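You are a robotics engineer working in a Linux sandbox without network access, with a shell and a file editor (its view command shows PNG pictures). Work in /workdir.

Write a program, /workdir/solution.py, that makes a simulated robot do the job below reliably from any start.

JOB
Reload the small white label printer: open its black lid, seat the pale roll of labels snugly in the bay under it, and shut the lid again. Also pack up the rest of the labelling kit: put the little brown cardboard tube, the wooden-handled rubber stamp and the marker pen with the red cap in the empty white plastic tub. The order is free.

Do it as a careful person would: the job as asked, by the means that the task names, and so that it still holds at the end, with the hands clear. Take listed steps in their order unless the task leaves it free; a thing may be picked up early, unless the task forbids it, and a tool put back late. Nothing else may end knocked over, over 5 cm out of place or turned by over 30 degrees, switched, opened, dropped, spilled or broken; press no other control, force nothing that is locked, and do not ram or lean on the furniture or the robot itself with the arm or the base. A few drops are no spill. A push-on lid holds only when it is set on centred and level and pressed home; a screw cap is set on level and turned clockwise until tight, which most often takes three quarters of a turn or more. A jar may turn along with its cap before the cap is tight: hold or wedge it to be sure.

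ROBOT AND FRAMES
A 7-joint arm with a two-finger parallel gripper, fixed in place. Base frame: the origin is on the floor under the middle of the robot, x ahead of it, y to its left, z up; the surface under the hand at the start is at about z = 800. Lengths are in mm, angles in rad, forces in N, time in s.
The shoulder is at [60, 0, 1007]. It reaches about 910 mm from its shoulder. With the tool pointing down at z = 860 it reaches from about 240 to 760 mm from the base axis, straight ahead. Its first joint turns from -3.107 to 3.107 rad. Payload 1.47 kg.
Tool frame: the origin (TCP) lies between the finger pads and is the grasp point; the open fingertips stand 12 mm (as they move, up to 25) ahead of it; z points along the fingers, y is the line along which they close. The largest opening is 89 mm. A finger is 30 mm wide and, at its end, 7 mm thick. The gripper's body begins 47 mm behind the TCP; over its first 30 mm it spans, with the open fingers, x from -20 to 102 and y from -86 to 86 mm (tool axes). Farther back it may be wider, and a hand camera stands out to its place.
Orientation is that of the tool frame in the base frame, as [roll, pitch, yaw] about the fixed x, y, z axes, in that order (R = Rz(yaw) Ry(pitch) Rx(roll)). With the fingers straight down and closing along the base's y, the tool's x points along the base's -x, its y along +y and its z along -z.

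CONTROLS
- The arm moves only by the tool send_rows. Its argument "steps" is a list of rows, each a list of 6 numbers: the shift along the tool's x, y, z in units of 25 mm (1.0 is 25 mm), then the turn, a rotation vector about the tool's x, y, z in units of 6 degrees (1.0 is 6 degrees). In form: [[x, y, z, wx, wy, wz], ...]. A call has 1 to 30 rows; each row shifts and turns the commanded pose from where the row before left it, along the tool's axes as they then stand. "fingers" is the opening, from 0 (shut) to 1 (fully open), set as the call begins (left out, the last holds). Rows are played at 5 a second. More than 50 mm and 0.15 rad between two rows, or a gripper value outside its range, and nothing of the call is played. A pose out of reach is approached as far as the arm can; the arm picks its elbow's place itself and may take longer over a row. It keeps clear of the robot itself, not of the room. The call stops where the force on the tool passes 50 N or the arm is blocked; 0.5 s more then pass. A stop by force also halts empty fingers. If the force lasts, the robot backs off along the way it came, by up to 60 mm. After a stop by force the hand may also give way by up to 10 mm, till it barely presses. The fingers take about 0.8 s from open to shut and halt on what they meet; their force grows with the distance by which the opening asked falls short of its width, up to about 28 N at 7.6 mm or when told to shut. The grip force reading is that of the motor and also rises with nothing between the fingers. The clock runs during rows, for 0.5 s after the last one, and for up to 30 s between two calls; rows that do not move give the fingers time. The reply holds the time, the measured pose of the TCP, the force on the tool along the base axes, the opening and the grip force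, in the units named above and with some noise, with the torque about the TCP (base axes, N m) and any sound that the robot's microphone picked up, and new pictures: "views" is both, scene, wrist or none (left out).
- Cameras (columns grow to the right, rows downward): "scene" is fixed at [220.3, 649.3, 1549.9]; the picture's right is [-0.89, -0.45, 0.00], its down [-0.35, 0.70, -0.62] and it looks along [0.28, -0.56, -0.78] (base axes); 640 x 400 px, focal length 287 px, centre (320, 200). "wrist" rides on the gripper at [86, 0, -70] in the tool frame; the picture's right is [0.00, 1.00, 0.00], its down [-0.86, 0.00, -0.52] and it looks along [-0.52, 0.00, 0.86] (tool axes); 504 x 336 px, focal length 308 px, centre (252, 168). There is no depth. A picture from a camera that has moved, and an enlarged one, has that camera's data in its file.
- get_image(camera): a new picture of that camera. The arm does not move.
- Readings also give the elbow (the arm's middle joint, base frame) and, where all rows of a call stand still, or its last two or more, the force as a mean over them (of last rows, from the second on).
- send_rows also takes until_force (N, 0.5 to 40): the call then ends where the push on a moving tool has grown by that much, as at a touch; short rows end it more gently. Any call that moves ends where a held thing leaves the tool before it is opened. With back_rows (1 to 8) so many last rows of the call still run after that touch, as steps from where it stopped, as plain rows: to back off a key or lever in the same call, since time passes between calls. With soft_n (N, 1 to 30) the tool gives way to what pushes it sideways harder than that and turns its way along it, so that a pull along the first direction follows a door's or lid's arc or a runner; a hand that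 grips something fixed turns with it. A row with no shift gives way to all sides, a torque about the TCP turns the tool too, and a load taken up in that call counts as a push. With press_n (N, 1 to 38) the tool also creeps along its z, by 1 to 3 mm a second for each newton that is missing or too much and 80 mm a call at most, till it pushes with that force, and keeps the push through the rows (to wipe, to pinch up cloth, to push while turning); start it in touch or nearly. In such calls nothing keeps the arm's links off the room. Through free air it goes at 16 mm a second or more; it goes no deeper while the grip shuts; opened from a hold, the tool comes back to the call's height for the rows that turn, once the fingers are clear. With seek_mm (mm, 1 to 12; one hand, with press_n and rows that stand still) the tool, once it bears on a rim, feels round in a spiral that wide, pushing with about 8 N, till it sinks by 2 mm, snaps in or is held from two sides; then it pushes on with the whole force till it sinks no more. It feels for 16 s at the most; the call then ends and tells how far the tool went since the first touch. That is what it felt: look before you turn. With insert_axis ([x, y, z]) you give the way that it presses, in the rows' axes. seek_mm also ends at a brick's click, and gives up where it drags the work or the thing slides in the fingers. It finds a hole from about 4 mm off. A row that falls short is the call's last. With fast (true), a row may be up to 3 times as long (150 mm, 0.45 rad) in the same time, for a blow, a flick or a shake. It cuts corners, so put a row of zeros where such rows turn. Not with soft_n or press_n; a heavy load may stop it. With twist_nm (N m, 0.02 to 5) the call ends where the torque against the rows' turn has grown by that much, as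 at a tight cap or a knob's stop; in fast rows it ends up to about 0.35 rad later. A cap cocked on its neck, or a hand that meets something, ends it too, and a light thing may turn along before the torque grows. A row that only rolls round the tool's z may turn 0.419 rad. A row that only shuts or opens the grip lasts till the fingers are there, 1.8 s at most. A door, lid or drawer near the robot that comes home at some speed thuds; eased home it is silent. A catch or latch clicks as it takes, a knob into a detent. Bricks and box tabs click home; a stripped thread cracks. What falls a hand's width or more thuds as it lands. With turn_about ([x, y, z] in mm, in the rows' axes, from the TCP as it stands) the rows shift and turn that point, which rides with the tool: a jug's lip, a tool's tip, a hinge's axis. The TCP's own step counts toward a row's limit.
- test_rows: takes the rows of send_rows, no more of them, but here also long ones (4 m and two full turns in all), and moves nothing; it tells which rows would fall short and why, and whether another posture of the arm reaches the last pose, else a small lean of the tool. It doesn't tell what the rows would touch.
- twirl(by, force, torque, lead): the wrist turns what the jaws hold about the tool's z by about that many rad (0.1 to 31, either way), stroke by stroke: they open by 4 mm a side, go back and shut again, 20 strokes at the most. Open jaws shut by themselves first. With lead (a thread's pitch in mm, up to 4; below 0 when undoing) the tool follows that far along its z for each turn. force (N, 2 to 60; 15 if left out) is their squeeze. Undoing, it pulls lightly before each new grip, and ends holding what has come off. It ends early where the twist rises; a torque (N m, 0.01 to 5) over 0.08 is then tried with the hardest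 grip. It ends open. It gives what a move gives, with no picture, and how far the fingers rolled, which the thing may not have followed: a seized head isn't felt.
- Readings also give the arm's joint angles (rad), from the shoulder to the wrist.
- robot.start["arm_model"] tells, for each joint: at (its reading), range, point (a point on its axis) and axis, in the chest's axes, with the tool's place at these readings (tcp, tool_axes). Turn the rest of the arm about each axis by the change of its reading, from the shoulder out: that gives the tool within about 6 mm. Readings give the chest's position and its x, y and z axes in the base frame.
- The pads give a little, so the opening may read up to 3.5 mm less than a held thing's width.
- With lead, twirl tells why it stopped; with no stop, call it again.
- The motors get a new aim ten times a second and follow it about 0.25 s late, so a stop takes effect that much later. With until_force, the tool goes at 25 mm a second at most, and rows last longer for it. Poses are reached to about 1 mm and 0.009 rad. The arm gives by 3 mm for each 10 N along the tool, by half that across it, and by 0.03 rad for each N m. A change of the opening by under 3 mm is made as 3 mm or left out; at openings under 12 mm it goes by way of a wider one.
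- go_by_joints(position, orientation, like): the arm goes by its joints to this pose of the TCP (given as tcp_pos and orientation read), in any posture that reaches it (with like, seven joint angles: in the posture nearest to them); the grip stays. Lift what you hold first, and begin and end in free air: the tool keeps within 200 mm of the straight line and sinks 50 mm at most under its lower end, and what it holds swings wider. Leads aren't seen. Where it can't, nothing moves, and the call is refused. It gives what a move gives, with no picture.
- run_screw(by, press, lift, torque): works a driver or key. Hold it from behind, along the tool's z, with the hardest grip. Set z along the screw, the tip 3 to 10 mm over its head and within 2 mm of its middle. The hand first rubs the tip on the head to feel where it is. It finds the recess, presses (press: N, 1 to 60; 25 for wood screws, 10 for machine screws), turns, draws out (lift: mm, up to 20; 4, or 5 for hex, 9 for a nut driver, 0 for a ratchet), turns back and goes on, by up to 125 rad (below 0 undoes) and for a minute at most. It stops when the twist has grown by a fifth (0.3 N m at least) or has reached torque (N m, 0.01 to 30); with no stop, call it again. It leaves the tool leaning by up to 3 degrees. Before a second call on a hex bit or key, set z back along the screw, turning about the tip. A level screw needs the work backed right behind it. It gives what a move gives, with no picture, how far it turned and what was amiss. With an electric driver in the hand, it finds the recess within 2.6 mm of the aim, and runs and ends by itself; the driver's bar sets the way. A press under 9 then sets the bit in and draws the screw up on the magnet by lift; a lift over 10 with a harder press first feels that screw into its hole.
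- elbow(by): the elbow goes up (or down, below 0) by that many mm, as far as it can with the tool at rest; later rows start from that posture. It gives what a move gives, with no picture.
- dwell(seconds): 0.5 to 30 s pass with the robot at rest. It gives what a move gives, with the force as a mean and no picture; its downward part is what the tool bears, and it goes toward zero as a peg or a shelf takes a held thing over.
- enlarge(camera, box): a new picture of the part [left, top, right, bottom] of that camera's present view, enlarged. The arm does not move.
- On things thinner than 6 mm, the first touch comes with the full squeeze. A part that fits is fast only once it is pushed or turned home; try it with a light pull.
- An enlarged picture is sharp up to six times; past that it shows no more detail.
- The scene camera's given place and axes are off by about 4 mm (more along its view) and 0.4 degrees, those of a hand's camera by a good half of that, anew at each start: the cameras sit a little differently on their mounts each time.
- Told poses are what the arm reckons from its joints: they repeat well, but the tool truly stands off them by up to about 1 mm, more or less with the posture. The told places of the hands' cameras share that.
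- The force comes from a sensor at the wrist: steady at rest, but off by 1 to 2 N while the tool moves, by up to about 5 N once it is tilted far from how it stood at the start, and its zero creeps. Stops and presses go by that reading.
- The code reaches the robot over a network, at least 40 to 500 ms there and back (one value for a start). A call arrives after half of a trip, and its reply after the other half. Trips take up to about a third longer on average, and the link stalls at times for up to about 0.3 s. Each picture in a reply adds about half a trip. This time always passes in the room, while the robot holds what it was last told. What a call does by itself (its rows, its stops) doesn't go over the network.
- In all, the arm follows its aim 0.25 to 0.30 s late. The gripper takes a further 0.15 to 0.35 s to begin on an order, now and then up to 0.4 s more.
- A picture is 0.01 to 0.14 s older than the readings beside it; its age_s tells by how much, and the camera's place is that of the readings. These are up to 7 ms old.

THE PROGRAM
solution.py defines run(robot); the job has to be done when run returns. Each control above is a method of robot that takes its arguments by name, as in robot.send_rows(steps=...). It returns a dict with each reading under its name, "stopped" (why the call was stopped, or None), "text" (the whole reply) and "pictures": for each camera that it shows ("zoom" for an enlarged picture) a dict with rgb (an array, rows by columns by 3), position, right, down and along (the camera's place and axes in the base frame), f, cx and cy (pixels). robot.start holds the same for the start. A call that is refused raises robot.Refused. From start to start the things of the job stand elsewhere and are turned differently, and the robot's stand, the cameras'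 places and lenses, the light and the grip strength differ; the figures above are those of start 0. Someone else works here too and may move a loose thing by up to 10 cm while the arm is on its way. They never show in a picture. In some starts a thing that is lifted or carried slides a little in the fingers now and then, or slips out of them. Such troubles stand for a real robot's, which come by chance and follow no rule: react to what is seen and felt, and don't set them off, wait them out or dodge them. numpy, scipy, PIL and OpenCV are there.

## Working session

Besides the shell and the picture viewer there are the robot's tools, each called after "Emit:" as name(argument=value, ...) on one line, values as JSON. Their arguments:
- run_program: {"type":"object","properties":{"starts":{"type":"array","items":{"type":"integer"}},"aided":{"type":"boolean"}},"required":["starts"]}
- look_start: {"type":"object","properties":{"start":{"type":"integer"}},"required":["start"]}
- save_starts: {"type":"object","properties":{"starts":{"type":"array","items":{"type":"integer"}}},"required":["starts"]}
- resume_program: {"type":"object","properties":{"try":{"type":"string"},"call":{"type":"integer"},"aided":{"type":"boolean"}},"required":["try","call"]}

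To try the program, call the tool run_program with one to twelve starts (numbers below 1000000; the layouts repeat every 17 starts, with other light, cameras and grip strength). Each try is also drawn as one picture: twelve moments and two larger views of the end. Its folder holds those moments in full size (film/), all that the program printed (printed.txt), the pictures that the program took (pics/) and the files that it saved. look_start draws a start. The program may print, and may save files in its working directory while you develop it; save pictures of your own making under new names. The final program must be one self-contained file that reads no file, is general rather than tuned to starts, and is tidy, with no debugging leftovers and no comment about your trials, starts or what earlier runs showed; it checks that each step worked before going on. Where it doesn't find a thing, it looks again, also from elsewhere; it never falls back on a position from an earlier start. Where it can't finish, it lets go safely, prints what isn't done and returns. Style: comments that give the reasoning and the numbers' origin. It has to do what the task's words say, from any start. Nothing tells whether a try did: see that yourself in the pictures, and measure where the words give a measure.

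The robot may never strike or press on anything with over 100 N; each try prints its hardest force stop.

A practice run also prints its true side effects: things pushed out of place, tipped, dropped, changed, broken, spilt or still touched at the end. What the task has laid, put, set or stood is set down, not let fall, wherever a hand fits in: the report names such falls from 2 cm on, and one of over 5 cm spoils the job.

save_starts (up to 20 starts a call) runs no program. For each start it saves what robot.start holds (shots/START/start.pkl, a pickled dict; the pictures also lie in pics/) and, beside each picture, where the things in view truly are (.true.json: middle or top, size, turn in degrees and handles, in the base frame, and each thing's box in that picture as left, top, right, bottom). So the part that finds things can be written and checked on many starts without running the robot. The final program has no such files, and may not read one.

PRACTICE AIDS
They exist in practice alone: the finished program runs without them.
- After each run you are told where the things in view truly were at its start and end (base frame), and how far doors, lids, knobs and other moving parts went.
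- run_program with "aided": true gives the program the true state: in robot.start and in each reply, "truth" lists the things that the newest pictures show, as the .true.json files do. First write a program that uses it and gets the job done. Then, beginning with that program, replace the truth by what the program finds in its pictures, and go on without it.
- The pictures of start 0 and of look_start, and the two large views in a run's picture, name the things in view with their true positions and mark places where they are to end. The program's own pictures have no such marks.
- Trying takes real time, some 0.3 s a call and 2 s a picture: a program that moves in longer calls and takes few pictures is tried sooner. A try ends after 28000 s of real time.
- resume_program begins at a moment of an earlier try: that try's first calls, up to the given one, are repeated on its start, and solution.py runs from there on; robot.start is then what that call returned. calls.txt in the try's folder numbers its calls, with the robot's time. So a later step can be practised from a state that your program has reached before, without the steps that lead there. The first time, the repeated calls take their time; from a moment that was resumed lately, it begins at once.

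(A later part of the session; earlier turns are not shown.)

```bash
cd /workdir; cat src/d_arm.py src/e_plan.py
```

```text
# --------------------------------------------------------------------------------------- arm

SHOULDER = np.array([60.0, 0.0, 1007.0])
UPPER_ARM, FOREARM = 298.0, 351.0
LEAST_REACH, EASY_REACH, FULL_REACH = 170.0, 595.0, 625.0       # from shoulder to wrist centre
EASY_TWIST, FULL_TWIST = np.radians([145, 170])                 # the last joint stops at 175


class Trouble(Exception):
    """A step did not work out."""


def azimuth(point):
    return np.arctan2(point[1] - SHOULDER[1], point[0] - SHOULDER[0])


@dataclass(eq=False)
class Hand:
    """A pose of the hand. Its heading is not wrapped, so that turns keep off the joint's stop."""
    tcp: np.ndarray
    heading: float
    lean: np.ndarray

    @classmethod
    def of(cls, tcp, axes, twist=0.0):
        return cls(np.array(tcp, float), *heading_and_lean(axes)).unwound(twist)

    @classmethod
    def with_tips(cls, point, axes, opening):
        """The pose that has the middle of the fingertips at this point."""
        return cls.of(point - axes[:, 2] * tip_length(opening), axes)

    @classmethod
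    def looking_down(cls, camera, heading):
        """The pose that has the camera at this point, looking straight down."""
        axes = tool_axes(heading, ahead(heading) * CAMERA_TILT)
        return cls.of(camera - axes @ CAMERA, axes)

    @cached_property
    def axes(self):
        return tool_axes(self.heading, self.lean)

    def unwound(self, twist=0.0):
        """The same pose, its heading written within half a turn of outward plus `twist`."""
        middle = azimuth(self.tcp) + twist
        return Hand(self.tcp, middle + wrap(self.heading - middle), self.lean)

    def shifted(self, by):
        return Hand(self.tcp + by, self.heading, self.lean)

    def to_base(self, points):
        return points @ self.axes.T + self.tcp

    def to_tool(self, points):
        return (points - self.tcp) @ self.axes

    def twist(self):
        return abs(self.heading - azimuth(self.tcp))

    def wrist(self):
        """From shoulder to wrist centre, which lies 247 mm behind the TCP and 76 mm inward."""
        along = self.axes[:, 2]
        outward = self.tcp - SHOULDER
        outward = outward - along * (outward @ along)
        return self.tcp - 247 * along - 76 * outward / np.linalg.norm(outward) - SHOULDER

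    def reach(self):
        return np.linalg.norm(self.wrist())

    def elbow_back(self):
        """How far behind the shoulder the raised elbow comes, toward the scene camera's mast."""
        reach = self.reach()
        bend = (UPPER_ARM ** 2 + reach ** 2 - FOREARM ** 2) / (2 * UPPER_ARM * reach)
        return -UPPER_ARM * np.cos(np.arcsin(self.wrist()[2] / reach) + np.arccos(min(bend, 1)))

    def within_reach(self):
        """This pose, drawn toward the robot as far as the arm needs."""
        hand = self
        while hand.reach() > FULL_REACH and hand.tcp[0] > 400:
            hand = hand.shifted(-5 * ahead(azimuth(hand.tcp)))
        return hand

    def way_to(self, goal, step):
        """Poses up to the goal, at most `step` mm and 0.135 rad apart (a row may turn 0.15)."""
        shift, spin, tilt = goal.tcp - self.tcp, goal.heading - self.heading, goal.lean - self.lean
        turned = np.hypot(spin, np.linalg.norm(tilt))
        count = int(max(np.linalg.norm(shift) / step, turned / 0.135)) + 1
        return [Hand(self.tcp + t * shift, self.heading + t * spin, self.lean + t * tilt)
                for t in np.arange(1, count + 1) / count]


class Arm:
    def __init__(self, robot):
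        self.robot = robot
        self.note(robot.start)

    def note(self, reply):
        axes = Rotation.from_euler("xyz", reply["orientation"]).as_matrix()
        self.hand = Hand.of(reply["tcp_pos"], axes, twist=-reply["joint angles"][6])
        self.opening = reply["width"]
        self.reply = reply
        return reply

    def follow(self, goals, step=45, opening=None, **options):
        """Go through these poses in straight lines. Returns why it stopped early, if it did."""
        way = [self.hand]
        for goal in goals:
            way += way[-1].way_to(goal, step)
        if opening is not None:
            options["fingers"] = float(np.clip(opening / FULL_OPENING, 0, 1))
        for first in range(1, len(way), 30):
            part = [self.hand] + way[first:first + 30]
            rows = [[*a.to_tool(b.tcp) / 25,
                     *Rotation.from_matrix(a.axes.T @ b.axes).as_rotvec(degrees=True) / 6]
                    for a, b in zip(part, part[1:])]
            reply = self.note(self.robot.send_rows(steps=np.array(rows).tolist(), **options))
            if reply["stopped"]:
                return reply["stopped"]
            # At the limit of its reach or of a joint, the arm falls short without a stop.
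            if (np.linalg.norm(self.hand.tcp - part[-1].tcp) > 6
                    or np.abs(self.hand.axes - part[-1].axes).max() > 0.06):
                return "the arm fell short"
        return None

    def move(self, *goals, **options):
        stop = self.follow(goals, **options)
        if stop:
            raise Trouble(f"a move ended early: {stop}")

    def swing(self, *goals, **options):
        """A move through free air. If the arm's posture stops it, raise the elbow and go on."""
        stop = self.follow(goals, **options)
        if stop and "force" not in stop:
            self.note(self.robot.elbow(by=200))
            stop = self.follow(goals[-2:], step=20, **options)
        if stop:
            raise Trouble(f"a move ended early: {stop}")

    def grip(self, opening):
        """Drive the fingers and give them a second to get there. Returns the opening read."""
        self.note(self.robot.send_rows(steps=[[0.0] * 6] * 5,
                                       fingers=float(np.clip(opening / FULL_OPENING, 0, 1))))
        return self.opening

    def picture(self):
        """A picture of the hand camera. The still row lets the arm settle for it."""
        return self.note(self.robot.send_rows(steps=[[0.0] * 6], views="wrist"))

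    def unwind(self):
        """Bring the joints back to a plain posture, elbow up, high over the counter."""
        point = SHOULDER + 380 * ahead(azimuth(self.hand.tcp)) + 130 * UP
        angle = float(azimuth(point))
        self.note(self.robot.go_by_joints(position=point.tolist(), orientation=[np.pi, 0, angle],
                                          like=[angle, -0.3, 0, 1.6, 0, 1.6, 0]))


# ---------------------------------------------------------------------------------- planning

HOVER = 110.0                           # a thing is approached from this far above
RELEASE = 5.0                           # each finger opens by this much to let go
LEANS = np.radians([0, 12, -12, 24, -24])


@dataclass(eq=False)
class Grip:
    """A way to hold a thing, in the thing's own frame."""
    point: np.ndarray                   # what comes between the pads
    depth: float                        # how far the fingertips go past that point
    width: float
    heading: float
    lean: float                         # toward the heading
    play: float                         # room beside each finger on the way down
    penalty: float = 0.0

    def opening(self):
        return self.width + 2 * self.play

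    def hand(self, pose, roll=0.0):
        """The hand on a thing at this pose; `roll` turns both about the thing's length."""
        axes = (turn(UP * pose[3]) @ turn([roll, 0, 0])
                @ tool_axes(self.heading, ahead(self.heading) * self.lean))
        return Hand.with_tips(to_base(pose, self.point) + axes[:, 2] * self.depth, axes, self.width)


def grips(point, depth, width, headings, leans=LEANS, penalty=0.0):
    for heading, lean, play in itertools.product(headings, leans, (11.0, 6.0)):
        # The lower corner of a leaning finger, 15 mm from its middle, stays 2 mm off the ground.
        deepest = (point[2] - 2 - 15 * abs(np.sin(lean))) / np.cos(lean)
        yield Grip(np.array(point, float), min(depth, deepest), width, heading, lean, play,
                   penalty + (play < 10) + max(2 - deepest, 0) * 0.5)


ACROSS, BY_ENDS = (0.0, np.pi), (np.pi / 2, -np.pi / 2)     # headings on a thing's x
ALL_ROUND = np.arange(12) * np.pi / 6
# A roll that stands on end is taken with this lean and laid down with a quarter turn less. The
# two keep the back of the hand and the camera equally far off the counter.
STEEP = np.radians(58)
# Roll and fingers together are wider than the bay, so the roll goes in held by the top 11 mm
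# of its ends. It then slides the last 2 cm, where no finger fits.
ROLL_DEPTH = 11.0
SEATING_GRIPS = list(grips((0, 0, ROLL_RADIUS), ROLL_DEPTH - ROLL_RADIUS, ROLL_LENGTH, BY_ENDS))
GRIPS = {
    PEN: [*grips((0, 0, PEN_RADIUS), 6, 2 * PEN_RADIUS, ACROSS),
          *grips((-32, 0, PEN_RADIUS), 6, 2 * PEN_RADIUS, ACROSS, penalty=4.0)],
    TUBE: [*grips((0, 0, TUBE_RADIUS), 4, 2 * TUBE_RADIUS, ACROSS, penalty=1.0),
           *grips((0, 0, TUBE_RADIUS), 4, TUBE_LENGTH, BY_ENDS)],
    STAMP: list(grips((0, 0, KNOB_HEIGHT), 14, 2 * KNOB_RADIUS, ALL_ROUND)),
    ROLL: [*grips((0, 0, ROLL_RADIUS), 10, 2 * ROLL_RADIUS, ACROSS, penalty=12.0),
           *grips((0, 0, ROLL_RADIUS), 0, ROLL_LENGTH, BY_ENDS, penalty=12.0)],
    ROLL_ON_END: list(grips((0, 0, ROLL_LENGTH / 2), 10, 2 * ROLL_RADIUS, ALL_ROUND, [STEEP]))}
[ROLL_LAID_OVER, _] = grips((0, 0, ROLL_RADIUS), 10, 2 * ROLL_RADIUS, [0.0], [STEEP - np.pi / 2])
for fallen, headings in ((STAMP_ON_SIDE, BY_ENDS), (STAMP_ON_END, ACROSS)):
    knob = fallen.parts[2][1][48:72].mean(0)        # the middle of the knob's widest disc
    GRIPS[fallen] = list(grips(knob, 12, 2 * KNOB_RADIUS, headings))


def strain(hand, hover=HOVER):
    """The cost of a pose to the arm, with the hover above it: 0 is easy, 50 is out of reach."""
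    above = hand.shifted(UP * hover)
    near, far = sorted([hand.reach(), above.reach()])
    return (3 * ramp(far, EASY_REACH, FULL_REACH) + max(far - FULL_REACH, LEAST_REACH - near, 0)
            + np.interp(hand.twist(), [1.0, EASY_TWIST, FULL_TWIST, np.pi], [0, 3, 25, 100])
            + 4 * ramp(above.elbow_back(), 60, 160) + 3 * np.linalg.norm(hand.lean))


def crowding(gap):
    """The cost of passing a thing by this gap: none from 10 mm on, 10 at 2 mm, then steep."""
    return 10 * ramp(gap, 10, 2) ** 2 + 5 * np.maximum(2 - gap, 0)


class Clutter:
    """Where things that are no part of the job may stand, as a cost for each place in space.

    A place is clear once some picture shows bare ground behind it. How high the clutter is
    stays unknown, so high places count less: heaps of fruit end 125 mm above the counter, and
    little passes 200 mm. What shows nearer than x = 390 is the counter's edge or the robot's foot.
    """
    CORNER, CELL = np.array([340.0, -350.0, TABLE]), np.array([4.0, 4.0, 25.0])
    CELLS = (150, 275, 10)
    CHANCE = np.interp(np.arange(10) * 25, [125, 150, 200, 225], [1, 0.07, 0.03, 0])

    def __init__(self):
        self.suspect, self.clear = np.zeros((2, *self.CELLS), bool)
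        self.costs = np.zeros(self.CELLS)

    def add(self, view, things):
        places = self.CORNER + np.indices(self.CELLS).reshape(3, self.CELLS[0], -1).T * self.CELL
        marks = view.sample(view.ground_map(things), view.project(places)).T.reshape(self.CELLS)
        behind = view.on_level(view.project(places), TABLE)[..., 0].T.reshape(self.CELLS)
        self.suspect |= (marks < -0.5) & (behind > 390)
        self.clear |= marks > 0.5
        # Nothing is thinner than three cells, or hangs out by more than 70 mm from its foot.
        blocked = ndimage.binary_opening(self.suspect & ~self.clear, np.ones((3, 3, 1)))
        blocked &= ndimage.distance_transform_edt(~blocked[..., :1], self.CELL) < 70
        for level, chance in enumerate(self.CHANCE):
            outside, inside = (ndimage.distance_transform_edt(mask, self.CELL[0])
                               for mask in (~blocked[..., level], blocked[..., level]))
            self.costs[..., level] = chance * crowding(outside - inside)
        # The hand comes from above, so a place costs as much as any over it.
        self.costs = np.maximum.accumulate(self.costs[..., ::-1], axis=2)[..., ::-1]

    def cost(self, points):
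        """The cost of the worst point in each set of points."""
        cells = np.moveaxis((points - self.CORNER) / self.CELL, -1, 0)
        return ndimage.map_coordinates(self.costs, cells, order=1).max(-1)


class Counter:
    """What is known of the counter: the things of the job, and the clutter round them."""

    def __init__(self):
        self.things = {}
        self.clutter = Clutter()
        self.failed = []                # (name, hand) of grips that have gone wrong

    def others(self, *names):
        return [thing for name, thing in self.things.items() if name not in names]

    @staticmethod
    def gap(points, things):
        """The least distance of each set of points from these things."""
        return np.min([thing.distance(points).min(-1) for thing in things]
                      + [np.full(points.shape[:-2], 100.0)], axis=0)

    def risk(self, name, points):
        """The cost of lowering each set of points, which belong to a thing or its hand, to here."""
        packed = [thing for thing in self.others(name, "tub") if self.in_tub(thing.pose[:3])]
        rest = [thing for thing in self.others(name) if thing not in packed]
        gap = np.minimum(self.gap(points, rest), self.gap(points[:, ::3] + UP * 35, rest))
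        # To touch what already lies in the tub does little harm.
        return (crowding(gap) + 0.3 * np.minimum(crowding(self.gap(points, packed)), 40)
                + self.clutter.cost(points))

    def grip_costs(self, name, choices):
        """{grip: cost} for taking a thing in each of these ways, cheapest first."""
        costs = {}
        for grip in choices:
            hand = grip.hand(self.things[name].pose)
            risk = self.risk(name, hand.to_base(hand_points(grip.opening()))[None])[0]
            failures = sum(other == name and np.linalg.norm(hand.tcp - tried.tcp) < 25
                           and abs(hand.heading - tried.heading) < 0.4
                           for other, tried in self.failed)
            costs[grip] = grip.penalty + strain(hand) + risk + 6 * failures
        return dict(sorted(costs.items(), key=lambda entry: entry[1]))

    def spots_in_tub(self, name, shape):
        """(cost, pose) of the places on the tub's floor that have room for this shape."""
        tub = self.things["tub"]
        body = skin([points for _, points in shape.parts], 12)
        grid = box(np.arange(-48, 49, 12), np.arange(-36, 37, 9), [TUB_FLOOR])
        spots = []
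        for yaw in np.arange(24) * np.pi / 12:
            points = grid[:, None] + body @ turn(UP * yaw).T
            fits = beyond_rim(points).max(1) < -17      # rim and taper take 17 mm
            # Things go toward the sides, which leaves room for the next.
            costs = (self.risk(name, to_base(tub.pose, points[fits]))
                     - 0.03 * np.linalg.norm(grid[fits, :2] * [1, 2], axis=1))
            spots += [(cost, np.append(to_base(tub.pose, point), tub.pose[3] + yaw))
                      for cost, point in zip(costs, grid[fits])]
        return sorted(spots, key=lambda spot: spot[0])[:400]

    def spots_on_mat(self, name, near):
        """(cost, pose) of bare places round a point, with room for the hand on all sides."""
        grid = box(np.arange(360, 640, 20), np.arange(-100, 500, 20), [TABLE])
        patch = grid[:, None] + np.vstack([discs((radius, 10)) for radius in (25, 50, 75)])
        costs = (crowding(self.gap(patch, self.others(name)) - 10) + self.clutter.cost(patch)
                 + 0.01 * np.linalg.norm(grid[:, :2] - near[:2], axis=1))
        return [(costs[index], np.append(grid[index], yaw))
                for index in np.argsort(costs)[:10] for yaw in np.arange(12) * np.pi / 6]

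    def in_tub(self, point):
        return "tub" in self.things and beyond_rim(to_own(self.things["tub"].pose, point)) < -7

    def best_place(self, name, shape, grip, spots):
        """(cost, pose, hand) of the best of these spots for a thing that is held this way."""
        options = []
        for roll in LEANS if shape in (PEN, TUBE) and grip.heading in ACROSS else [0.0]:
            for yaw in {pose[3] for _, pose in spots}:
                hand = grip.hand(np.array([0, 0, 0, yaw]), roll)
                # A finger that is rolled down meets the ground before the thing does.
                tips = hand.to_base(np.vstack(finger_boxes(grip.width + 2 * RELEASE)))
                hand = hand.shifted(UP * max(1 - tips[:, 2].min(), 0))
                for cost, pose in spots:
                    if pose[3] == yaw:
                        there = hand.shifted(pose[:3]).unwound()
                        options.append((cost + strain(there), pose, there))
        options.sort(key=lambda option: option[0])
        points, best = hand_points(grip.width + 2 * RELEASE), (np.inf, None, None)
        while options and options[0][0] < best[0] - 0.3:
            batch, options = options[:50], options[50:]
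            risks = self.risk(name, np.array([hand.to_base(points) for _, _, hand in batch]))
            for (cost, pose, hand), risk in zip(batch, risks):
                if cost + risk < best[0]:
                    best = (cost + risk, pose, hand)
        return best

    def packing_grip(self, name):
        """The grip that suits both where a thing lies and where it is to go in the tub."""
        shape = self.things[name].shape
        spots = self.spots_in_tub(name, shape)
        tried, best = set(), (np.inf, None)
        for grip, cost in self.grip_costs(name, GRIPS[shape]).items():
            if cost + spots[0][0] > best[0]:
                break
            kind = (grip.width, grip.lean, grip.point[0] * np.cos(grip.heading))
            if kind not in tried:       # grips of one kind fit the tub alike
                tried.add(kind)
                total = cost + self.best_place(name, shape, grip, spots)[0]
                if total < best[0]:
                    best = (total, grip)
        return best[1]
```

```bash
cd /workdir; cat src/f_job.py src/z_dev.py
```

```text
# --------------------------------------------------------------------------------------- job

KIT = ("pen", "tube", "stamp")          # the long pen needs the empty tub, the tall stamp is last
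# A clear view of the right thing matches by over 0.8, look-alikes by 0.7 at most. Less will do
# for a thing that is where it was expected, and in the tub, where nothing else is red or brown.
SURE, LIKELY = 0.78, 0.35
# Camera places (x, y). From 460 mm over the counter a picture spans 750 x 500 mm.
OVERVIEW, CLOSE_VIEW = 460.0, 350.0
SURVEY = [(450, 220), (400, 460), (640, 420), (640, 200), (660, -40), (420, 0)]
WIDER_SURVEY = [(420, -200), (330, 150), (330, 330), (560, 580), (760, 100), (620, -250)]
ATTEMPTS = 8


class Lost(Trouble):
    """A thing is nowhere to be seen, so that trying again is of no use."""


class Moved(Trouble):
    """A thing is seen in a new place, so that the step has to be planned again."""


@dataclass(eq=False)
class Load:
    """What the hand holds."""
    name: str
    shape: Shape
    grip: Grip
    origin: np.ndarray                  # where it was taken from
    solids: list                        # in the tool frame


class Job:
    def __init__(self, robot):
        self.arm, self.counter = Arm(robot), Counter()
        self.things = self.counter.things
        self.astray = {}                # things that have to be looked for, and near which point
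        self.mat, self.offset = None, np.zeros(2)
        self.load = None
        self.seated = False

    # Moving about

    def travel(self, goal, opening=None):
        """Go up, across and down again, on the lowest level on which the way is clear."""
        points = hand_points(round(max(opening or 0, self.arm.opening)))
        if self.load:
            points = np.vstack([points, skin(self.load.solids, 12)])
        for level in TABLE + np.array([50, 80, 110, 140, 175, 230]):
            ends = [hand.shifted(UP * max(level - hand.to_base(points)[:, 2].min(), 0))
                    for hand in (self.arm.hand, goal)]
            ends = [hand.within_reach() for hand in ends]
            swept = np.array([hand.to_base(points) for hand in ends[0].way_to(ends[1], 20)])
            costs = self.counter.clutter.cost(swept)
            if (self.counter.gap(swept, self.things.values()).min() > 15
                    and costs.max() < 1 + min(max(costs[0], costs[-1]), 3)):
                break
        self.arm.swing(*ends, goal, opening=opening)

    def back_off(self):
        """After trouble: take stock of the fingers, and go up out of the way."""
        if not self.feel_load() and self.arm.reply["finger_force"] > 8:
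            self.arm.grip(self.arm.opening + 2 * RELEASE)
        rise = TABLE + 130 - self.arm.hand.tcp[2]
        if rise > 0:
            self.arm.follow([self.arm.hand.shifted(UP * rise).within_reach()])
        if np.abs(self.arm.reply["joint angles"][4]) > 2.2:
            self.arm.unwind()

    # Looking

    def look(self):
        reply = self.arm.picture()
        self.feel_load()
        view = View(reply, self.mat, self.offset, self.load.solids if self.load else ())
        if self.mat is None:
            self.mat = view.mat
        return view

    def look_from(self, point, height=OVERVIEW, headings=np.radians([0, 45, -45, 90, -90])):
        """A view straight down on a point, with the heading that is easiest on the arm."""
        camera = np.array([max(point[0], 330), point[1], TABLE + height])
        hands = [Hand.looking_down(camera, heading).within_reach() for heading in headings]
        self.travel(min(hands, key=lambda hand: strain(hand, 0) + abs(hand.heading)), FULL_OPENING)
        return self.look()

    def look_at(self, point):
        return self.look_from(point, CLOSE_VIEW)

    def spot(self, view, name, shapes, near=None):
        """The best match for a thing in a view: anywhere, or within 200 mm of a point."""
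        def allowed(point):
            return (150 < point[0] < 950 and -400 < point[1] < 750
                    and (near is None or np.linalg.norm(point[:2] - near[:2]) < 200))

        # The other things are left out, so that none of them is taken for this one.
        view = view.without(self.counter.others(name, "tub", *self.astray))
        found = [thing for shape in shapes for thing in search(view, shape, allowed)]
        best = max(found, key=trust, default=None)
        if best and name != "tub" and self.counter.in_tub(best.pose[:3]):
            best = refine(view, Thing(best.shape, best.pose + [0, 0, TUB_FLOOR, 0]))
        return best

    def accept(self, name, thing):
        """Take this match for the thing, if it is good enough."""
        if thing is None:
            return False
        self.report(name, thing)
        inside = name in KIT and self.counter.in_tub(thing.pose[:3])
        if trust(thing) < (LIKELY if inside else SURE):
            return False
        self.things[name] = thing
        self.astray.pop(name, None)
        return True

    def recheck(self, view, name, exactly=True):
        """Fit a known thing to a new view. If it should show there but doesn't, it is astray."""
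        old = self.things[name]
        inside = self.counter.in_tub(old.pose[:3])
        clear = view.without(self.counter.others(name, "tub" if inside else name))
        if Template(clear, old.shape, old.pose).rate(old.pose[None], 1.5)[1][0] < (0.25 if exactly else 0.6):
            return
        new = refine(clear, old, 3)
        self.report(name, new)
        if new.score < 0.7:             # shaded, or moved? Does another place match better?
            shapes = [old.shape] if name == "printer" else SHAPES[name]
            rivals = [refine(clear, old, 30), self.spot(view, name, shapes, old.pose)]
            rival = max(filter(None, rivals), key=trust)
            if trust(rival) > trust(new) + 0.15:
                if not self.accept(name, rival):
                    self.astray[name] = old.pose[:3]
                return
        if new.score < LIKELY:
            self.astray[name] = old.pose[:3]
        elif exactly or new.seen > 0.8:
            self.things[name] = new

    def review(self, view, name):
        """Fit this thing to a new view, and see that the others are still in their places."""
        self.recheck(view, name)
        if not self.load:               # a held thing creeps in the fingers: no time for that
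            for other in set(self.things) - set(self.astray) - {name}:
                self.recheck(view, other, exactly=False)

    def report(self, name, new):
        pass

    def survey(self):
        """Look over the whole counter: find the things and map the clutter."""
        views = [self.look_from(place) for place in SURVEY]
        for name, shapes in SHAPES.items():
            found = []
            for view in views:
                found += filter(None, [self.spot(view, name, shapes[:1])])
                if found and trust(found[-1]) > 0.9:
                    break
            best = max(found, key=trust, default=None)
            if not self.accept(name, best):
                self.astray[name] = best.pose[:3] if best else np.array([500.0, 200.0, TABLE])
        for view in views:
            self.counter.clutter.add(view, self.things.values())

    def find(self, name):
        """The thing as last fitted. If it is astray, look for it from more and more places."""
        if name not in self.astray:
            return self.things[name]
        if self.load:
            self.put_on_mat()
        x, y, _ = self.astray[name]
        places = sorted(SURVEY + WIDER_SURVEY, key=lambda at: np.hypot(at[0] - x, at[1] - y))
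        for place in [(x, y)] + places:
            thing = self.spot(self.look_from(place), name, SHAPES[name])
            if thing and LIKELY < trust(thing) < 0.9:   # worth a closer look
                thing = self.spot(self.look_at(thing.pose), name, SHAPES[name], thing.pose)
            if self.accept(name, thing):
                return thing
        raise Lost(f"the {name} is nowhere to be seen")

    def inspect(self, name):
        """Look straight down on a thing, which also shows best how much room there is round it."""
        view = self.look_at(self.find(name).pose)
        self.review(view, name)
        self.counter.clutter.add(view, self.things.values())
        return self.find(name)

    def confirm(self, name, planned):
        """Look again, and give the thing's pose now. It has to be about where it was planned for."""
        load = self.load
        view = self.look()
        if load is not self.load:
            raise Trouble(f"the {load.name} slipped out")
        self.review(view, name)
        now = self.things[name]
        if name in self.astray:
            raise Trouble(f"the {name} is not where it was")
        if (now.shape is not planned.shape or np.linalg.norm(now.pose[:3] - planned.pose[:3]) > 12
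                or abs(wrap(now.pose[3] - planned.pose[3])) > 0.2):
            raise Moved(f"the {name} has been moved")
        return now.pose

    def calibrate(self):
        """Measure how the camera sits on its mount.

        Seen from straight above with opposite headings, the printer seems displaced by the
        same amount in opposite directions.
        """
        printer = self.find("printer")
        fits = []
        for side in (1, -1):
            view = self.look_from(printer.pose, 300, [side * np.pi / 2])
            self.recheck(view, "printer")
            fits.append(self.find("printer").pose)
        half = (fits[0] - fits[1]) / 2
        if np.linalg.norm(half[:3]) > 8 or abs(half[3]) > 0.04:
            raise Trouble("the printer has moved between two pictures")
        self.offset += view.axes[:2] @ half[:3]
        self.things["printer"].pose += half

    # Taking and setting down

    def feel_load(self):
        """Whether the fingers still have their load. The pads give by up to 3.5 mm."""
        if self.load and abs(self.arm.opening - self.load.grip.width) > 4.5:
            self.astray[self.load.name] = self.arm.hand.tcp
            self.load = None
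        return self.load is not None

    def take(self, name, grip):
        thing = self.things[name]
        self.counter.failed.append((name, grip.hand(thing.pose)))      # till it has worked
        self.travel(grip.hand(thing.pose).shifted(UP * HOVER), grip.opening())
        self.arm.move(grip.hand(self.confirm(name, thing)).shifted(UP * 40))
        pose = self.confirm(name, thing)
        hand = grip.hand(pose)
        self.astray[name] = pose[:3]    # should the fingers push it or miss it
        self.arm.move(hand, until_force=5)
        if abs(self.arm.grip(grip.width - 8) - grip.width) > 4.5:
            self.arm.grip(grip.opening())
            raise Trouble(f"the fingers missed the {name}")
        solids = [hand.to_tool(solid) for solid in self.things.pop(name).solids()]
        self.load = Load(name, thing.shape, grip, pose[:3], solids)
        self.arm.move(hand.shifted(UP * 30))
        if not self.feel_load():
            raise Trouble(f"the {name} stayed behind")
        self.counter.failed.pop()

    def set_down(self, hand, early):
        """Lower the load till it touches, which may be `early` mm above this pose, and let go."""
        name = self.load.name
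        touched = (self.arm.follow([hand.shifted(UP * 12)], step=5, until_force=4)
                   or self.arm.follow([hand.shifted(UP * -12)], step=2, until_force=3))
        if not self.feel_load():
            raise Trouble(f"the {name} slipped out")
        print(name, "touch", round(self.arm.hand.tcp[2] - hand.tcp[2], 1))
        if not touched or self.arm.hand.tcp[2] - hand.tcp[2] > early:
            raise Trouble(f"the {name} did not touch down where it should")
        # Where the hand is tilted sideways, the lower finger sinks as it opens.
        self.arm.move(self.arm.hand.shifted(UP * (1 + RELEASE * abs(hand.axes[2, 1]))))
        self.arm.grip(self.arm.opening + 2 * RELEASE)
        self.load = None
        self.astray[name] = hand.tcp
        self.arm.move(self.arm.hand.shifted(UP * HOVER).within_reach())

    def put_on_mat(self):
        """Put the load down on a bare place near where it came from."""
        load = self.load
        spots = self.counter.spots_on_mat(load.name, load.origin)
        _, _, hand = self.counter.best_place(load.name, load.shape, load.grip, spots)
        self.travel(hand.shifted(UP * 50))
        self.set_down(hand, 25)

    # The kit

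    def is_packed(self, name):
        self.find("tub")
        return self.counter.in_tub(self.find(name).pose[:3])

    def pack(self, name):
        if not self.load:
            if self.is_packed(name):
                return
            self.inspect(name)
            self.find("tub")
            self.take(name, self.counter.packing_grip(name))
        load, tub = self.load, self.things["tub"]
        spots = self.counter.spots_in_tub(name, load.shape)
        _, pose, hand = self.counter.best_place(name, load.shape, load.grip, spots)
        self.travel(hand.shifted(UP * HOVER))
        self.arm.move(hand.shifted(self.confirm("tub", tub)[:3] - tub.pose[:3] + UP * 65))
        shift = self.confirm("tub", tub)[:3] - tub.pose[:3]
        self.set_down(hand.shifted(shift), 20)
        self.things[name] = Thing(load.shape, pose + np.append(shift, 0))
        del self.astray[name]
        self.inspect("tub")
        if not self.is_packed(name):
            raise Trouble(f"the {name} is not in the tub")

    # The printer

    @staticmethod
    def over(pose, x, z, opening=0.0, lean=0.0):
        """The hand in line with the printer, its fingertips at (x, 0, z) in the printer's frame."""
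        axes = tool_axes(pose[3], ahead(pose[3]) * lean)
        return Hand.with_tips(to_base(pose, [x, 0, z]), axes, opening)

    def see_lid(self):
        """Look straight down on the printer: the lid's state, and whether the bay holds the roll.

        The farther the lid is open, the more of the bay's white rim shows. The floor of the
        empty bay lies in shadow, while the roll's top is bright.
        """
        for _ in range(3):
            pose = self.find("printer").pose
            view = self.look_at(to_base(pose, BAY))
            printer = max((refine(view, Thing(shape, pose)) for shape in SHAPES["printer"]),
                          key=trust)
            self.report("printer", printer)
            if trust(printer) > 0.65:
                rim, middle = (view.share(view.match["pale"], to_base(printer.pose, points))
                               for points in (BAY_SIDES, BAY_MIDDLE))
                print("rim", round(rim, 2), "middle", round(middle, 2))
                shape = PRINTER_SHUT if rim < 0.15 else PRINTER_AJAR if rim < 0.85 else PRINTER_OPEN
                self.things["printer"] = replace(printer, shape=shape)
                return shape, shape is PRINTER_OPEN and middle > 0.6
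            self.astray["printer"] = pose[:3]
        raise Trouble("the printer cannot be made out")

    def open_lid(self):
        """Swing the lid half open by its tab, then push it on to its stop.

        The wrist cannot follow the whole swing, but friction holds the lid at any angle.
        """
        printer = self.things["printer"]

        def on_tab(pose, lean, angle=0.0):
            axes = turn(UP * pose[3]) @ turn([0, angle, 0]) @ tool_axes(0.0, ahead(0) * lean)
            return Hand.with_tips(to_base(pose, swung(TAB - 2 * UP, angle)), axes, TAB_WIDTH)

        # Leaning outward at first keeps the wrist within reach at the end of the swing.
        lean = min(np.radians([18, 24, 30]), key=lambda lean: lean + max(
            on_tab(printer.pose, lean, LID_AJAR).reach() - EASY_REACH, 0))
        self.travel(on_tab(printer.pose, lean).shifted(UP * HOVER), TAB_WIDTH + 20)
        self.arm.move(on_tab(self.confirm("printer", printer), lean).shifted(UP * 45))
        pose = self.confirm("printer", printer)
        self.arm.move(on_tab(pose, lean), until_force=5)
        if abs(self.arm.grip(0) - TAB_WIDTH) > 4.5:
            raise Trouble("the fingers missed the lid's tab")
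        self.things["printer"] = Thing(PRINTER_OPEN, pose)      # the most that it may take up
        self.arm.move(*(on_tab(pose, lean, angle) for angle in np.linspace(0, LID_AJAR, 19)[1:]))
        self.arm.grip(TAB_WIDTH + 22)
        self.arm.move(self.arm.hand.shifted(-30 * self.arm.hand.axes[:, 2]))
        # The shut fingers push 55 mm above the hinge, till their front is 10 mm past it.
        self.arm.move(self.over(pose, 12, 175), opening=0)
        self.arm.move(self.over(pose, 12, 130))
        self.arm.move(self.over(pose, HINGE[0] - 5, 130), step=5)
        self.arm.move(self.over(pose, 50, 130))

    def take_roll(self):
        """Take the roll by its ends. If they cannot be got at, first lay it somewhere better."""
        roll = self.inspect("roll")
        choices = GRIPS[roll.shape] + (SEATING_GRIPS if roll.shape is ROLL else [])
        grip = next(iter(self.counter.grip_costs("roll", choices)))
        self.take("roll", grip)
        if grip not in SEATING_GRIPS:
            if roll.shape is ROLL_ON_END:
                self.load.shape, self.load.grip = ROLL, ROLL_LAID_OVER
            self.put_on_mat()
            raise Moved("the roll had to be laid elsewhere first")

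    def put_roll_in(self):
        """Lower the roll into the bay till the fingertips stand on its rim, and let go."""
        printer = self.things["printer"]
        # 3 mm toward the front keeps the camera off the lid.
        on_rim = self.over(printer.pose, BAY[0] - 3, BAY_RIM, ROLL_LENGTH)
        above = on_rim.shifted(UP * (2 * ROLL_RADIUS - ROLL_DEPTH + 18))
        # From over the bay the roll would hide the printer, so the last look is from beside it.
        side = np.sign(to_own(printer.pose, self.arm.hand.tcp)[1])
        self.travel(above.shifted(100 * side * ahead(printer.pose[3] + np.pi / 2)))
        self.confirm("printer", printer)
        self.arm.move(above, step=25)
        self.set_down(on_rim, 5)

    def feel_roll(self):
        """Whether the roll lies on the bay's floor. The shut fingers feel for its top."""
        pose = self.things["printer"].pose
        lean = np.radians(12)           # so that the camera clears the lid
        top = self.over(pose, BAY[0], BAY[2] + 2 * ROLL_RADIUS, lean=lean)
        self.travel(top.shifted(UP * 60), 0)
        self.arm.move(top.shifted(UP * 30))
        touched = self.arm.follow([top.shifted(UP * -10)], step=3, until_force=4)
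        height = self.arm.hand.tcp[2] - top.tcp[2]
        print("roll top", bool(touched), round(height, 1))
        self.arm.move(self.arm.hand.shifted(UP * HOVER))
        return bool(touched) and height < 6

    def shut_lid(self):
        """Wipe the lid shut with the near edge of the fingertips, the tab passing between them."""
        printer = self.things["printer"]
        opening = TAB_WIDTH + 14

        def on_lid(pose, angle):        # that edge is 15 mm from the middle of the fingers
            x, _, z = swung([HINGE[0] - 60, 0, LID_TOP], angle)
            return self.over(pose, x + 15, z, opening)

        def behind(pose, height):       # the open lid's top edge leans 23 mm past the hinge
            return self.over(pose, HINGE[0] + 23 + 8 + 15, height, opening)

        self.travel(behind(printer.pose, 185), opening)
        pose = self.confirm("printer", printer)
        self.arm.move(behind(pose, 135), until_force=5)
        self.arm.move(*(on_lid(pose, angle) for angle in np.radians(np.arange(90, 9, -5))), step=6)
        touched = self.arm.follow([on_lid(pose, 0).shifted(-8 * UP)], step=2, until_force=10)
        height = self.arm.hand.tcp[2] - on_lid(pose, 0).tcp[2]
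        print("lid top", bool(touched), round(height, 1))
        self.arm.move(self.arm.hand.shifted(UP * 60))
        if not touched or height > 3:
            raise Trouble("the lid did not come home")

    def reload(self):
        """Do whatever the printer needs next, till it is shut with the roll in its bay."""
        for _ in range(6):
            if self.load:
                self.put_roll_in()
            lid, filled = self.see_lid()
            if self.seated and lid is PRINTER_SHUT:
                return
            if self.seated or lid is PRINTER_AJAR:
                self.shut_lid()
            elif lid is PRINTER_SHUT:
                self.open_lid()
            elif not filled:
                self.take_roll()
            elif self.feel_roll():
                self.seated = True
            else:
                raise Trouble("the roll is jammed in the bay")
        raise Trouble("the printer is not ready yet")

    def attempt(self, step):
        """Try a step till it works. Every step begins from what is seen and held at the time."""
        for _ in range(ATTEMPTS):
            try:
                step()
                return True
            except (Trouble, self.arm.robot.Refused) as trouble:
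                print(f"{self.arm.reply['time_s']:.0f} s: {str(trouble)[:70]}")
                self.recover(keep_load=isinstance(trouble, Moved))
                if isinstance(trouble, Lost):
                    break
        self.recover(keep_load=False)
        return False

    def recover(self, keep_load):
        """Get clear. A load that met with trouble may sit askew, so it is put down."""
        for _ in range(3):
            try:
                self.back_off()
                if self.load and not keep_load:
                    self.put_on_mat()
                return
            except (Trouble, self.arm.robot.Refused) as trouble:
                print(f"{self.arm.reply['time_s']:.0f} s: {str(trouble)[:70]}")


def run(robot):
    job = Job(robot)
    look_into_tub = partial(job.inspect, "tub")
    steps = {f"the {name} is not in the tub": partial(job.pack, name) for name in KIT}
    steps["the printer is not reloaded and shut"] = job.reload
    for step in (job.survey, job.calibrate, look_into_tub, *steps.values(), look_into_tub):
        job.attempt(step)
    # Each step first looks whether it is done, so a second round both checks and makes good.
    undone = [what for what, step in steps.items() if not job.attempt(step)]
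    print("Not done: " + "; ".join(undone) if undone else "Done.")


# ---- development hook
import pickle as _pk, time as _time
_NAME={'printer':'label printer','tub':'empty white tub','roll':'label roll','pen':'marker pen','stamp':'rubber stamp','tube':'spent roll core'}
np.set_printoptions(suppress=True)
_KNOWN={'stopped', 'text', 'time_s', 'tcp_pos', 'orientation', 'contact_force', 'wrist_torque', 'width', 'finger_force', 'joint angles', 'elbow', 'chest position', 'chest axes', 'pictures', 'arm_model','truth','mean force',"joints allow a turn about the tool's z of"}
_LOG=[]; _TRUTH={}; _F=None
def _log(*a): print(*a,file=_F); _F.flush()
_note=Arm.note
def _note2(self,reply):
    for t in reply.get('truth',[]) or []: _TRUTH[t['name']]=t
    r=_note(self,reply)
    _log(f"t{reply['time_s']:.1f} tcp{np.round(self.hand.tcp,1)} h{np.degrees(self.hand.heading):.0f} l{np.degrees(self.hand.lean[:2]).round()} F{reply['contact_force']} w{reply['width']} g{reply['finger_force']} q{np.round(reply['joint angles'],1)} {(reply['stopped'] or '')[:60]}", *[f'{k}={v}' for k,v in reply.items() if k not in _KNOWN])
    return r
Arm.note=_note2
_look=Job.look
def _look2(self):
    v=_look(self)
    r=dict(self.arm.reply); r['pictures']={'wrist':r['pictures']['wrist']}
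    _LOG.append(dict(reply=r,truth=dict(_TRUTH),mat=self.mat,offset=self.offset.copy(),held=self.load.solids if self.load else (),load=self.load and self.load.name,
        things={n:([i for i,s in enumerate(SHAPES[n]) if s is t.shape] or [0])[0:1]+list(t.pose) for n,t in self.things.items()}))
    _log(f'LOOK {len(_LOG)-1} mat {v.mat.round(2)}', self.load and (self.load.name,_TRUTH.get(_NAME[self.load.name])) and 'in hand '+str(self.arm.hand.to_tool(np.array(_TRUTH[_NAME[self.load.name]]['centre'])).round(1)) or '')
    return v
Job.look=_look2
def _report(self,name,new):
    t=_TRUTH.get(_NAME[name]); e=''
    if t:
        e=f"err {new.pose[0]-t['centre'][0]:.1f} {new.pose[1]-t['centre'][1]:.1f} {np.degrees(wrap(new.pose[3]-np.radians(t['yaw']+(90 if name=='printer' else 0)),new.shape.period)):.1f}"
    _log(f"   FIT {name} {[i for i,s in enumerate(SHAPES[name]) if s is new.shape]} {new.score:.2f} seen {new.seen:.2f} {new.pose.round(1)} {e}")
Job.report=_report
_run=run
def run(robot):
    global _F
    _F=open('log.txt','w')
    try: _run(robot)
    finally:
        _pk.dump(_LOG,open('looks.pkl','wb'))
import os as _os
if _os.path.exists('/workdir/tmp/SURVEY_ONLY') or 'SURVEY_ONLY' in globals():
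    def _run(robot):
        job=Job(robot)
        for step in (job.survey,job.calibrate,*[partial(job.inspect,n) for n in ('tub','pen','tube','stamp','roll')]): job.attempt(step)
        job.look()
```

```bash
cd /workdir; ls runs | tail -20; ls runs/018_start19; cat runs/018_start17/printed.txt; tail -45 runs/018_start17/log.txt | cut -c1-200
```

```text
011_start20
012_start20
013_start20
014_start17
014_start18
014_start21
015_start0
016_start22
017_start17
017_start19
017_start21
017_start23
017_start26
017_start27
017_start28
017_start29
018_start17
018_start19
018_start21
018_start23
calls.txt
film
film.png
log.txt
looks.pkl
pics
printed.txt
solution.py
pen touch -1.9
tube touch -0.4
stamp touch 16.8
rim 0.0 middle 0.14
rim 0.99 middle 0.13
roll touch -0.3
rim 0.95 middle 0.99
roll top True 0.1
rim 0.98 middle 0.99
lid top True 2.8
rim 0.0 middle 0.14
rim 0.0 middle 0.16
Done.
t247.8 tcp[435.5 -32.  905.1] h-4 l[-0. -0.] F[0.0, 0.0, -0.8] w57.1 g21.7 q[-0.2 -0.2  0.1  2.5  0.   0.9 -0. ] 
t250.1 tcp[435.1 -32.8 893.1] h-4 l[-0.  0.] F[-2.6, -1.1, 3.8] w57.1 g21.8 q[-0.2 -0.2  0.1  2.5  0.   0.9 -0. ] stopped in row 8: the force on the tool changed by as much a stopped in row 8=the forc
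t250.9 tcp[435.  -32.7 893.9] h-4 l[-0. -0.] F[0.0, 0.2, -0.7] w57.1 g22.0 q[-0.2 -0.2  0.1  2.5  0.   0.9 -0. ] 
t253.0 tcp[435.  -32.8 894. ] h-4 l[-0. -0.] F[0.1, 0.2, 0.0] w67.3 g0.1 q[-0.2 -0.2  0.1  2.5  0.   0.9 -0. ] 
t254.3 tcp[ 433.8  -32.  1003.8] h-4 l[ 0. -0.] F[0.2, 0.2, -0.2] w67.3 g0.0 q[-0.2 -0.3  0.1  2.3  0.   1.2 -0. ] 
t258.4 tcp[ 439.1    0.6 1046.3] h-90 l[ -0. -31.] F[0.0, -0.1, 0.3] w88.7 g0.1 q[-0.4 -0.3  0.6  2.1 -0.4  1.4  1.8] 
t259.3 tcp[ 439.     0.4 1046. ] h-90 l[ -0. -31.] F[-0.1, -0.1, 0.1] w88.7 g0.1 q[-0.4 -0.3  0.6  2.2 -0.4  1.4  1.8] 
LOOK 35 mat [ 4.62 -0.04 -0.12] 
   FIT printer [2] 0.92 seen 0.97 [385.4 -29.8 800.   -0.1] err -0.6 0.2 0.3
t264.0 tcp[432.9 -32.8 945.7] h-4 l[12. -1.] F[0.0, 0.0, -0.3] w0.0 g22.0 q[-0.  -0.4 -0.1  2.6 -0.   0.8  0. ] 
t264.9 tcp[434.1 -33.8 916.9] h-4 l[12. -1.] F[-0.1, 0.4, 0.0] w0.0 g21.5 q[-0.  -0.4 -0.1  2.6 -0.   0.7 -0. ] 
t268.1 tcp[433.9 -32.3 885.8] h-4 l[12. -1.] F[0.1, 0.2, 0.1] w0.0 g21.5 q[-0.  -0.3 -0.1  2.7 -0.   0.6  0. ] stopped in row 13: the force on the tool changed by as much  stopped in row 13=the force 
t269.5 tcp[432.6 -32.  995.2] h-4 l[12. -1.] F[0.4, 0.2, -0.4] w0.0 g22.6 q[-0.  -0.5 -0.   2.5 -0.   0.9  0. ] 
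t273.9 tcp[ 438.7    4.2 1046.3] h-90 l[  0. -31.] F[0.0, 0.0, 0.3] w88.7 g0.0 q[-0.4 -0.3  0.6  2.2 -0.4  1.4  1.8] 
t274.9 tcp[ 438.7    4.2 1046.3] h-90 l[  0. -31.] F[-0.1, -0.1, 0.2] w88.7 g0.1 q[-0.4 -0.3  0.6  2.2 -0.4  1.4  1.8] 
LOOK 36 mat [ 4.54 -0.04 -0.13] 
   FIT printer [2] 0.92 seen 1.00 [385.4 -28.9 800.   -0.1] err -0.6 1.1 0.2
t279.1 tcp[ 523.2  -38.3 1008.1] h-4 l[-0. -0.] F[-0.1, 0.4, -0.2] w46.4 g0.0 q[-0.3 -0.   0.2  2.   0.   1.2 -0. ] 
t280.0 tcp[ 523.   -38.2 1008.3] h-4 l[-0. -0.] F[0.0, 0.3, -0.2] w46.4 g0.1 q[-0.3 -0.   0.2  2.   0.   1.2 -0. ] 
LOOK 37 mat [ 4.54 -0.03 -0.13] 
   FIT printer [2] 0.79 seen 1.00 [383.3 -30.6 800.   -0.1] err -2.7 -0.6 0.0
t282.8 tcp[521.2 -40.2 957.7] h-4 l[-0. -0.] F[0.3, 0.3, 0.0] w46.4 g0.1 q[-0.3 -0.   0.2  2.1 -0.   1.1 -0. ] 
t287.7 tcp[431.1 -33.7 911.5] h-4 l[0. 0.] F[-0.3, 0.5, 0.3] w46.4 g0.1 q[-0.3 -0.3  0.2  2.5  0.1  0.9 -0.1] 
t290.3 tcp[431.3 -34.5 904. ] h-4 l[0. 0.] F[-0.3, -0.2, 3.2] w40.3 g1.1 q[-0.3 -0.2  0.2  2.5  0.1  0.9 -0.1] stopped in row 9: the force on the tool changed by as much a stopped in row 9=the force o
t291.4 tcp[430.9 -34.  962.1] h-4 l[0. 0.] F[0.1, 0.6, -0.3] w46.4 g0.0 q[-0.3 -0.3  0.2  2.4  0.1  1.1 -0.1] 
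t295.5 tcp[ 436.9    3.  1046.1] h-90 l[ -0. -31.] F[-0.4, 0.1, 0.3] w88.4 g0.1 q[-0.6 -0.4  0.8  2.2 -0.3  1.4  1.8] 
t296.4 tcp[ 437.     2.9 1045.9] h-90 l[ -0. -31.] F[-0.4, 0.2, 0.2] w88.4 g0.1 q[-0.6 -0.4  0.8  2.2 -0.3  1.4  1.8] 
LOOK 38 mat [ 4.64 -0.04 -0.12] 
   FIT printer [0] 0.87 seen 0.99 [384.1 -29.8 800.   -0.1] err -1.9 0.2 -0.1
t300.2 tcp[ 653.5 -129.1 1045.3] h-0 l[31.  0.] F[0.3, 0.2, -0.3] w88.4 g0.0 q[-0.5  0.1  0.3  1.9  0.2  0.6 -0.4] 
t301.1 tcp[ 653.3 -128.8 1045.4] h-0 l[31.  0.] F[0.4, 0.2, -0.1] w88.4 g0.1 q[-0.5  0.1  0.3  1.9  0.2  0.6 -0.4] 
LOOK 39 mat [ 4.44 -0.03 -0.13] 
   FIT tub [0] 0.42 seen 1.00 [ 690.2 -129.1  800.     1.5] err -1.8 -1.1 0.1
   FIT tube [0] 0.61 seen 0.88 [713.4 -87.5 804.    0.5] err 4.4 7.5 -66.1
t303.5 tcp[ 631.6 -140.3 1155.1] h-0 l[31.  0.] F[0.1, 0.4, 0.2] w88.4 g0.0 q[-0.5 -0.   0.2  1.7  0.2  0.9 -0.4] 
t304.4 tcp[ 631.7 -140.  1154.8] h-0 l[31.  0.] F[-0.1, 0.4, 0.2] w88.4 g0.1 q[-0.5 -0.   0.2  1.7  0.2  0.9 -0.4] 
LOOK 40 mat [ 4.5  -0.03 -0.13] 
t306.8 tcp[ 621.  -129.3 1045.7] h1 l[31.  0.] F[0.2, 0.5, 0.0] w88.4 g0.1 q[-0.5 -0.   0.2  2.1  0.3  0.6 -0.4] 
t307.7 tcp[ 621.  -129.7 1046.1] h0 l[31.  0.] F[0.0, 0.6, 0.1] w88.4 g0.0 q[-0.5 -0.   0.2  2.1  0.3  0.6 -0.4] 
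LOOK 41 mat [ 4.47 -0.03 -0.13] 
   FIT pen [0] 0.89 seen 0.81 [ 659.  -129.4  804.     4.9] err -0.0 1.6 -0.6
t312.0 tcp[ 437.7    4.3 1045.9] h-90 l[ -0. -32.] F[-0.2, -0.4, 0.7] w88.4 g0.1 q[-0.7 -0.4  0.9  2.2 -0.2  1.3  1.7] 
t312.9 tcp[ 437.7    4.2 1045.6] h-90 l[ -0. -31.] F[-0.2, -0.5, 0.6] w88.4 g0.1 q[-0.7 -0.4  0.9  2.2 -0.2  1.3  1.7] 
LOOK 42 mat [ 4.64 -0.04 -0.12] 
   FIT printer [0] 0.87 seen 0.98 [384.1 -29.2 800.   -0.1] err -1.9 0.8 0.1
```

```bash
cd /workdir; grep -n "" runs/016_start22/log.txt | tail -30 | cut -c1-220; cat tmp/mont.py tmp/lk.py
```

```text
216:t251.0 tcp[ 485.8  114.6 1045.2] h6 l[31.  3.] F[0.7, -0.1, -0.3] w88.7 g0.2 q[-0.4 -0.6  0.6  2.5  0.5  0.7 -0.2] 
217:t251.9 tcp[ 486.1  113.8 1045.3] h6 l[31.  4.] F[0.6, -0.4, -0.3] w88.7 g0.1 q[-0.4 -0.6  0.6  2.5  0.5  0.7 -0.2] 
218:LOOK 37 mat [ 4.68 -0.02 -0.08] 
219:   FIT printer [2] 0.94 seen 1.00 [469.1 112.7 800.    0.1] err 0.1 0.7 -0.1
220:t254.6 tcp[ 606.4  126.3 1008.7] h6 l[0. 0.] F[-0.1, 0.1, -0.3] w46.1 g0.0 q[-0.5  0.4  0.9  1.5 -0.3  1.3  0.3] 
221:t255.4 tcp[ 606.4  126.3 1008.7] h6 l[0. 0.] F[-0.1, 0.1, -0.2] w46.1 g0.2 q[-0.5  0.4  0.9  1.5 -0.3  1.3  0.3] 
222:LOOK 38 mat [ 4.68 -0.02 -0.08] 
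223:   FIT printer [2] 0.74 seen 0.88 [467.5 112.9 800.    0.1] err -1.5 0.9 0.0
224:   FIT tub [0] 0.49 seen 0.44 [650.4  88.  800.    0. ] err -25.6 0.0 -0.7
225:   FIT pen [0] 0.82 seen 0.50 [672.9  92.2 804.    3.7] err -1.1 0.2 1.2
226:   FIT stamp [0] 0.91 seen 1.00 [634.5 106.7 804.    3.7] err -1.5 0.7 -0.4
227:t258.4 tcp[604.6 127.  958. ] h6 l[ 0. -0.] F[0.0, -0.2, -0.2] w46.1 g0.1 q[-0.5  0.4  0.9  1.7 -0.3  1.2  0.4] 
228:t263.3 tcp[515.3 117.9 911.9] h6 l[-0. -0.] F[0.0, 0.0, 0.0] w46.1 g0.2 q[-0.6  0.1  0.9  2.1 -0.1  1.   0.2] 
229:t266.0 tcp[515.2 118.1 900.5] h6 l[ 0. -0.] F[-0.5, -0.6, 1.2] w46.1 g0.0 q[-0.6  0.1  0.9  2.1 -0.1  0.9  0.2] stopped in row 10: the force on the tool changed by as much  heard=click stopped in row 10=the force on 
230:t267.0 tcp[515.1 118.  960.9] h6 l[-0.  0.] F[0.4, -0.2, -0.2] w46.1 g0.1 q[-0.7  0.   0.9  2.  -0.   1.1  0.2] 
231:t270.0 tcp[ 482.5  113.5 1045.5] h6 l[31.  3.] F[0.4, -0.4, -0.4] w88.7 g0.0 q[-0.3 -0.6  0.6  2.5  0.4  0.7 -0.1] 
232:t270.9 tcp[ 482.7  113.6 1045.2] h6 l[31.  3.] F[0.3, -0.4, -0.5] w88.7 g0.1 q[-0.3 -0.6  0.6  2.5  0.4  0.7 -0.1] 
233:LOOK 39 mat [ 4.74 -0.02 -0.08] 
234:   FIT printer [0] 0.85 seen 1.00 [469.6 111.3 800.    0.1] err 0.6 -0.7 -0.4
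235:t272.9 tcp[ 640.2   86.6 1045.5] h0 l[31. -0.] F[0.2, -0.5, -0.3] w88.7 g0.1 q[-0.7  0.   0.8  2.  -0.2  0.6  0.3] 
236:t273.8 tcp[ 639.8   86.9 1045.4] h0 l[31. -0.] F[0.3, -0.1, -0.4] w88.7 g0.1 q[-0.7  0.   0.8  2.  -0.2  0.6  0.3] 
237:LOOK 40 mat [ 4.6  -0.02 -0.08] 
238:   FIT tub [0] 0.62 seen 0.98 [677.1  87.1 800.    0. ] err 1.1 -0.9 0.1
239:   FIT tube [0] 0.92 seen 1.00 [734.9  68.8 804.    4.2] err -0.1 -0.2 0.2
240:   FIT pen [0] 0.91 seen 1.00 [676.4  93.  804.    3.7] err 2.4 1.0 -0.5
241:   FIT stamp [0] 0.92 seen 1.00 [636.5 106.  804.    3.7] err 0.5 -0.0 -0.2
242:t276.0 tcp[ 485.4  113.8 1045.5] h5 l[31.  3.] F[0.5, -0.3, -0.3] w88.7 g0.0 q[-0.4 -0.6  0.6  2.5  0.4  0.7 -0.1] 
243:t276.9 tcp[ 485.4  114.  1045.8] h5 l[31.  3.] F[0.5, -0.2, -0.3] w88.7 g0.1 q[-0.4 -0.6  0.6  2.5  0.4  0.7 -0.1] 
244:LOOK 41 mat [ 4.73 -0.02 -0.08] 
245:   FIT printer [0] 0.85 seen 1.00 [468.8 113.5 800.    0.1] err -0.2 1.5 0.1
import sys
from lk import *
# usage: mont.py run:i,j run:k ...   [-o overlay]
over='-o' in sys.argv
ims=[]
for a in sys.argv[1:]:
    if a.startswith('-'): continue
    run,idx=a.split(':'); L=load(run)
    for i in map(int,idx.split(',')):
        e=L[i]; im=e['reply']['pictures']['wrist']['rgb'][...,::-1].copy()
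        if over:
            v=view(e)
            for th in things(L[min(i+1,len(L)-1)]).values(): draw(im,v,th,(0,0,255))
        cv2.putText(im,f'{run[-2:]}:{i}',(5,20),0,.6,(0,255,255),2); ims.append(im)
while len(ims)%3: ims.append(ims[0]*0)
cv2.imwrite('/workdir/tmp/a.png',np.vstack([np.hstack(ims[i:i+3]) for i in range(0,len(ims),3)]))
import sys,pickle,glob
sys.path.insert(0,'/workdir/tmp')
from tv import *
def load(run):
    return pickle.load(open(glob.glob(f'/workdir/runs/{run}*/looks.pkl')[0],'rb'))
def view(e): return View(e['reply'],e['mat'],e['offset'],e['held'])
def things(e): return {n:Thing(SHAPES[n][v[0]],np.array(v[1:])) for n,v in e['things'].items()}
if __name__=='__main__':
    L=load(sys.argv[1]); idx=[int(x) for x in sys.argv[2].split(',')]; over=len(sys.argv)<4 or sys.argv[3]!='n'
    ims=[]
    for i in idx:
        e=L[i]; im=e['reply']['pictures']['wrist']['rgb'][...,::-1].copy(); v=view(e)
        if over:
            for th in things(L[min(i+1,len(L)-1)]).values(): draw(im,v,th,(0,0,255))
        cv2.putText(im,str(i),(5,20),0,.7,(0,255,255),2); ims.append(im)
    while len(ims)%3: ims.append(ims[0]*0)
    cv2.imwrite('/workdir/tmp/a.png',np.vstack([np.hstack(ims[i:i+3]) for i in range(0,len(ims),3)]))
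```

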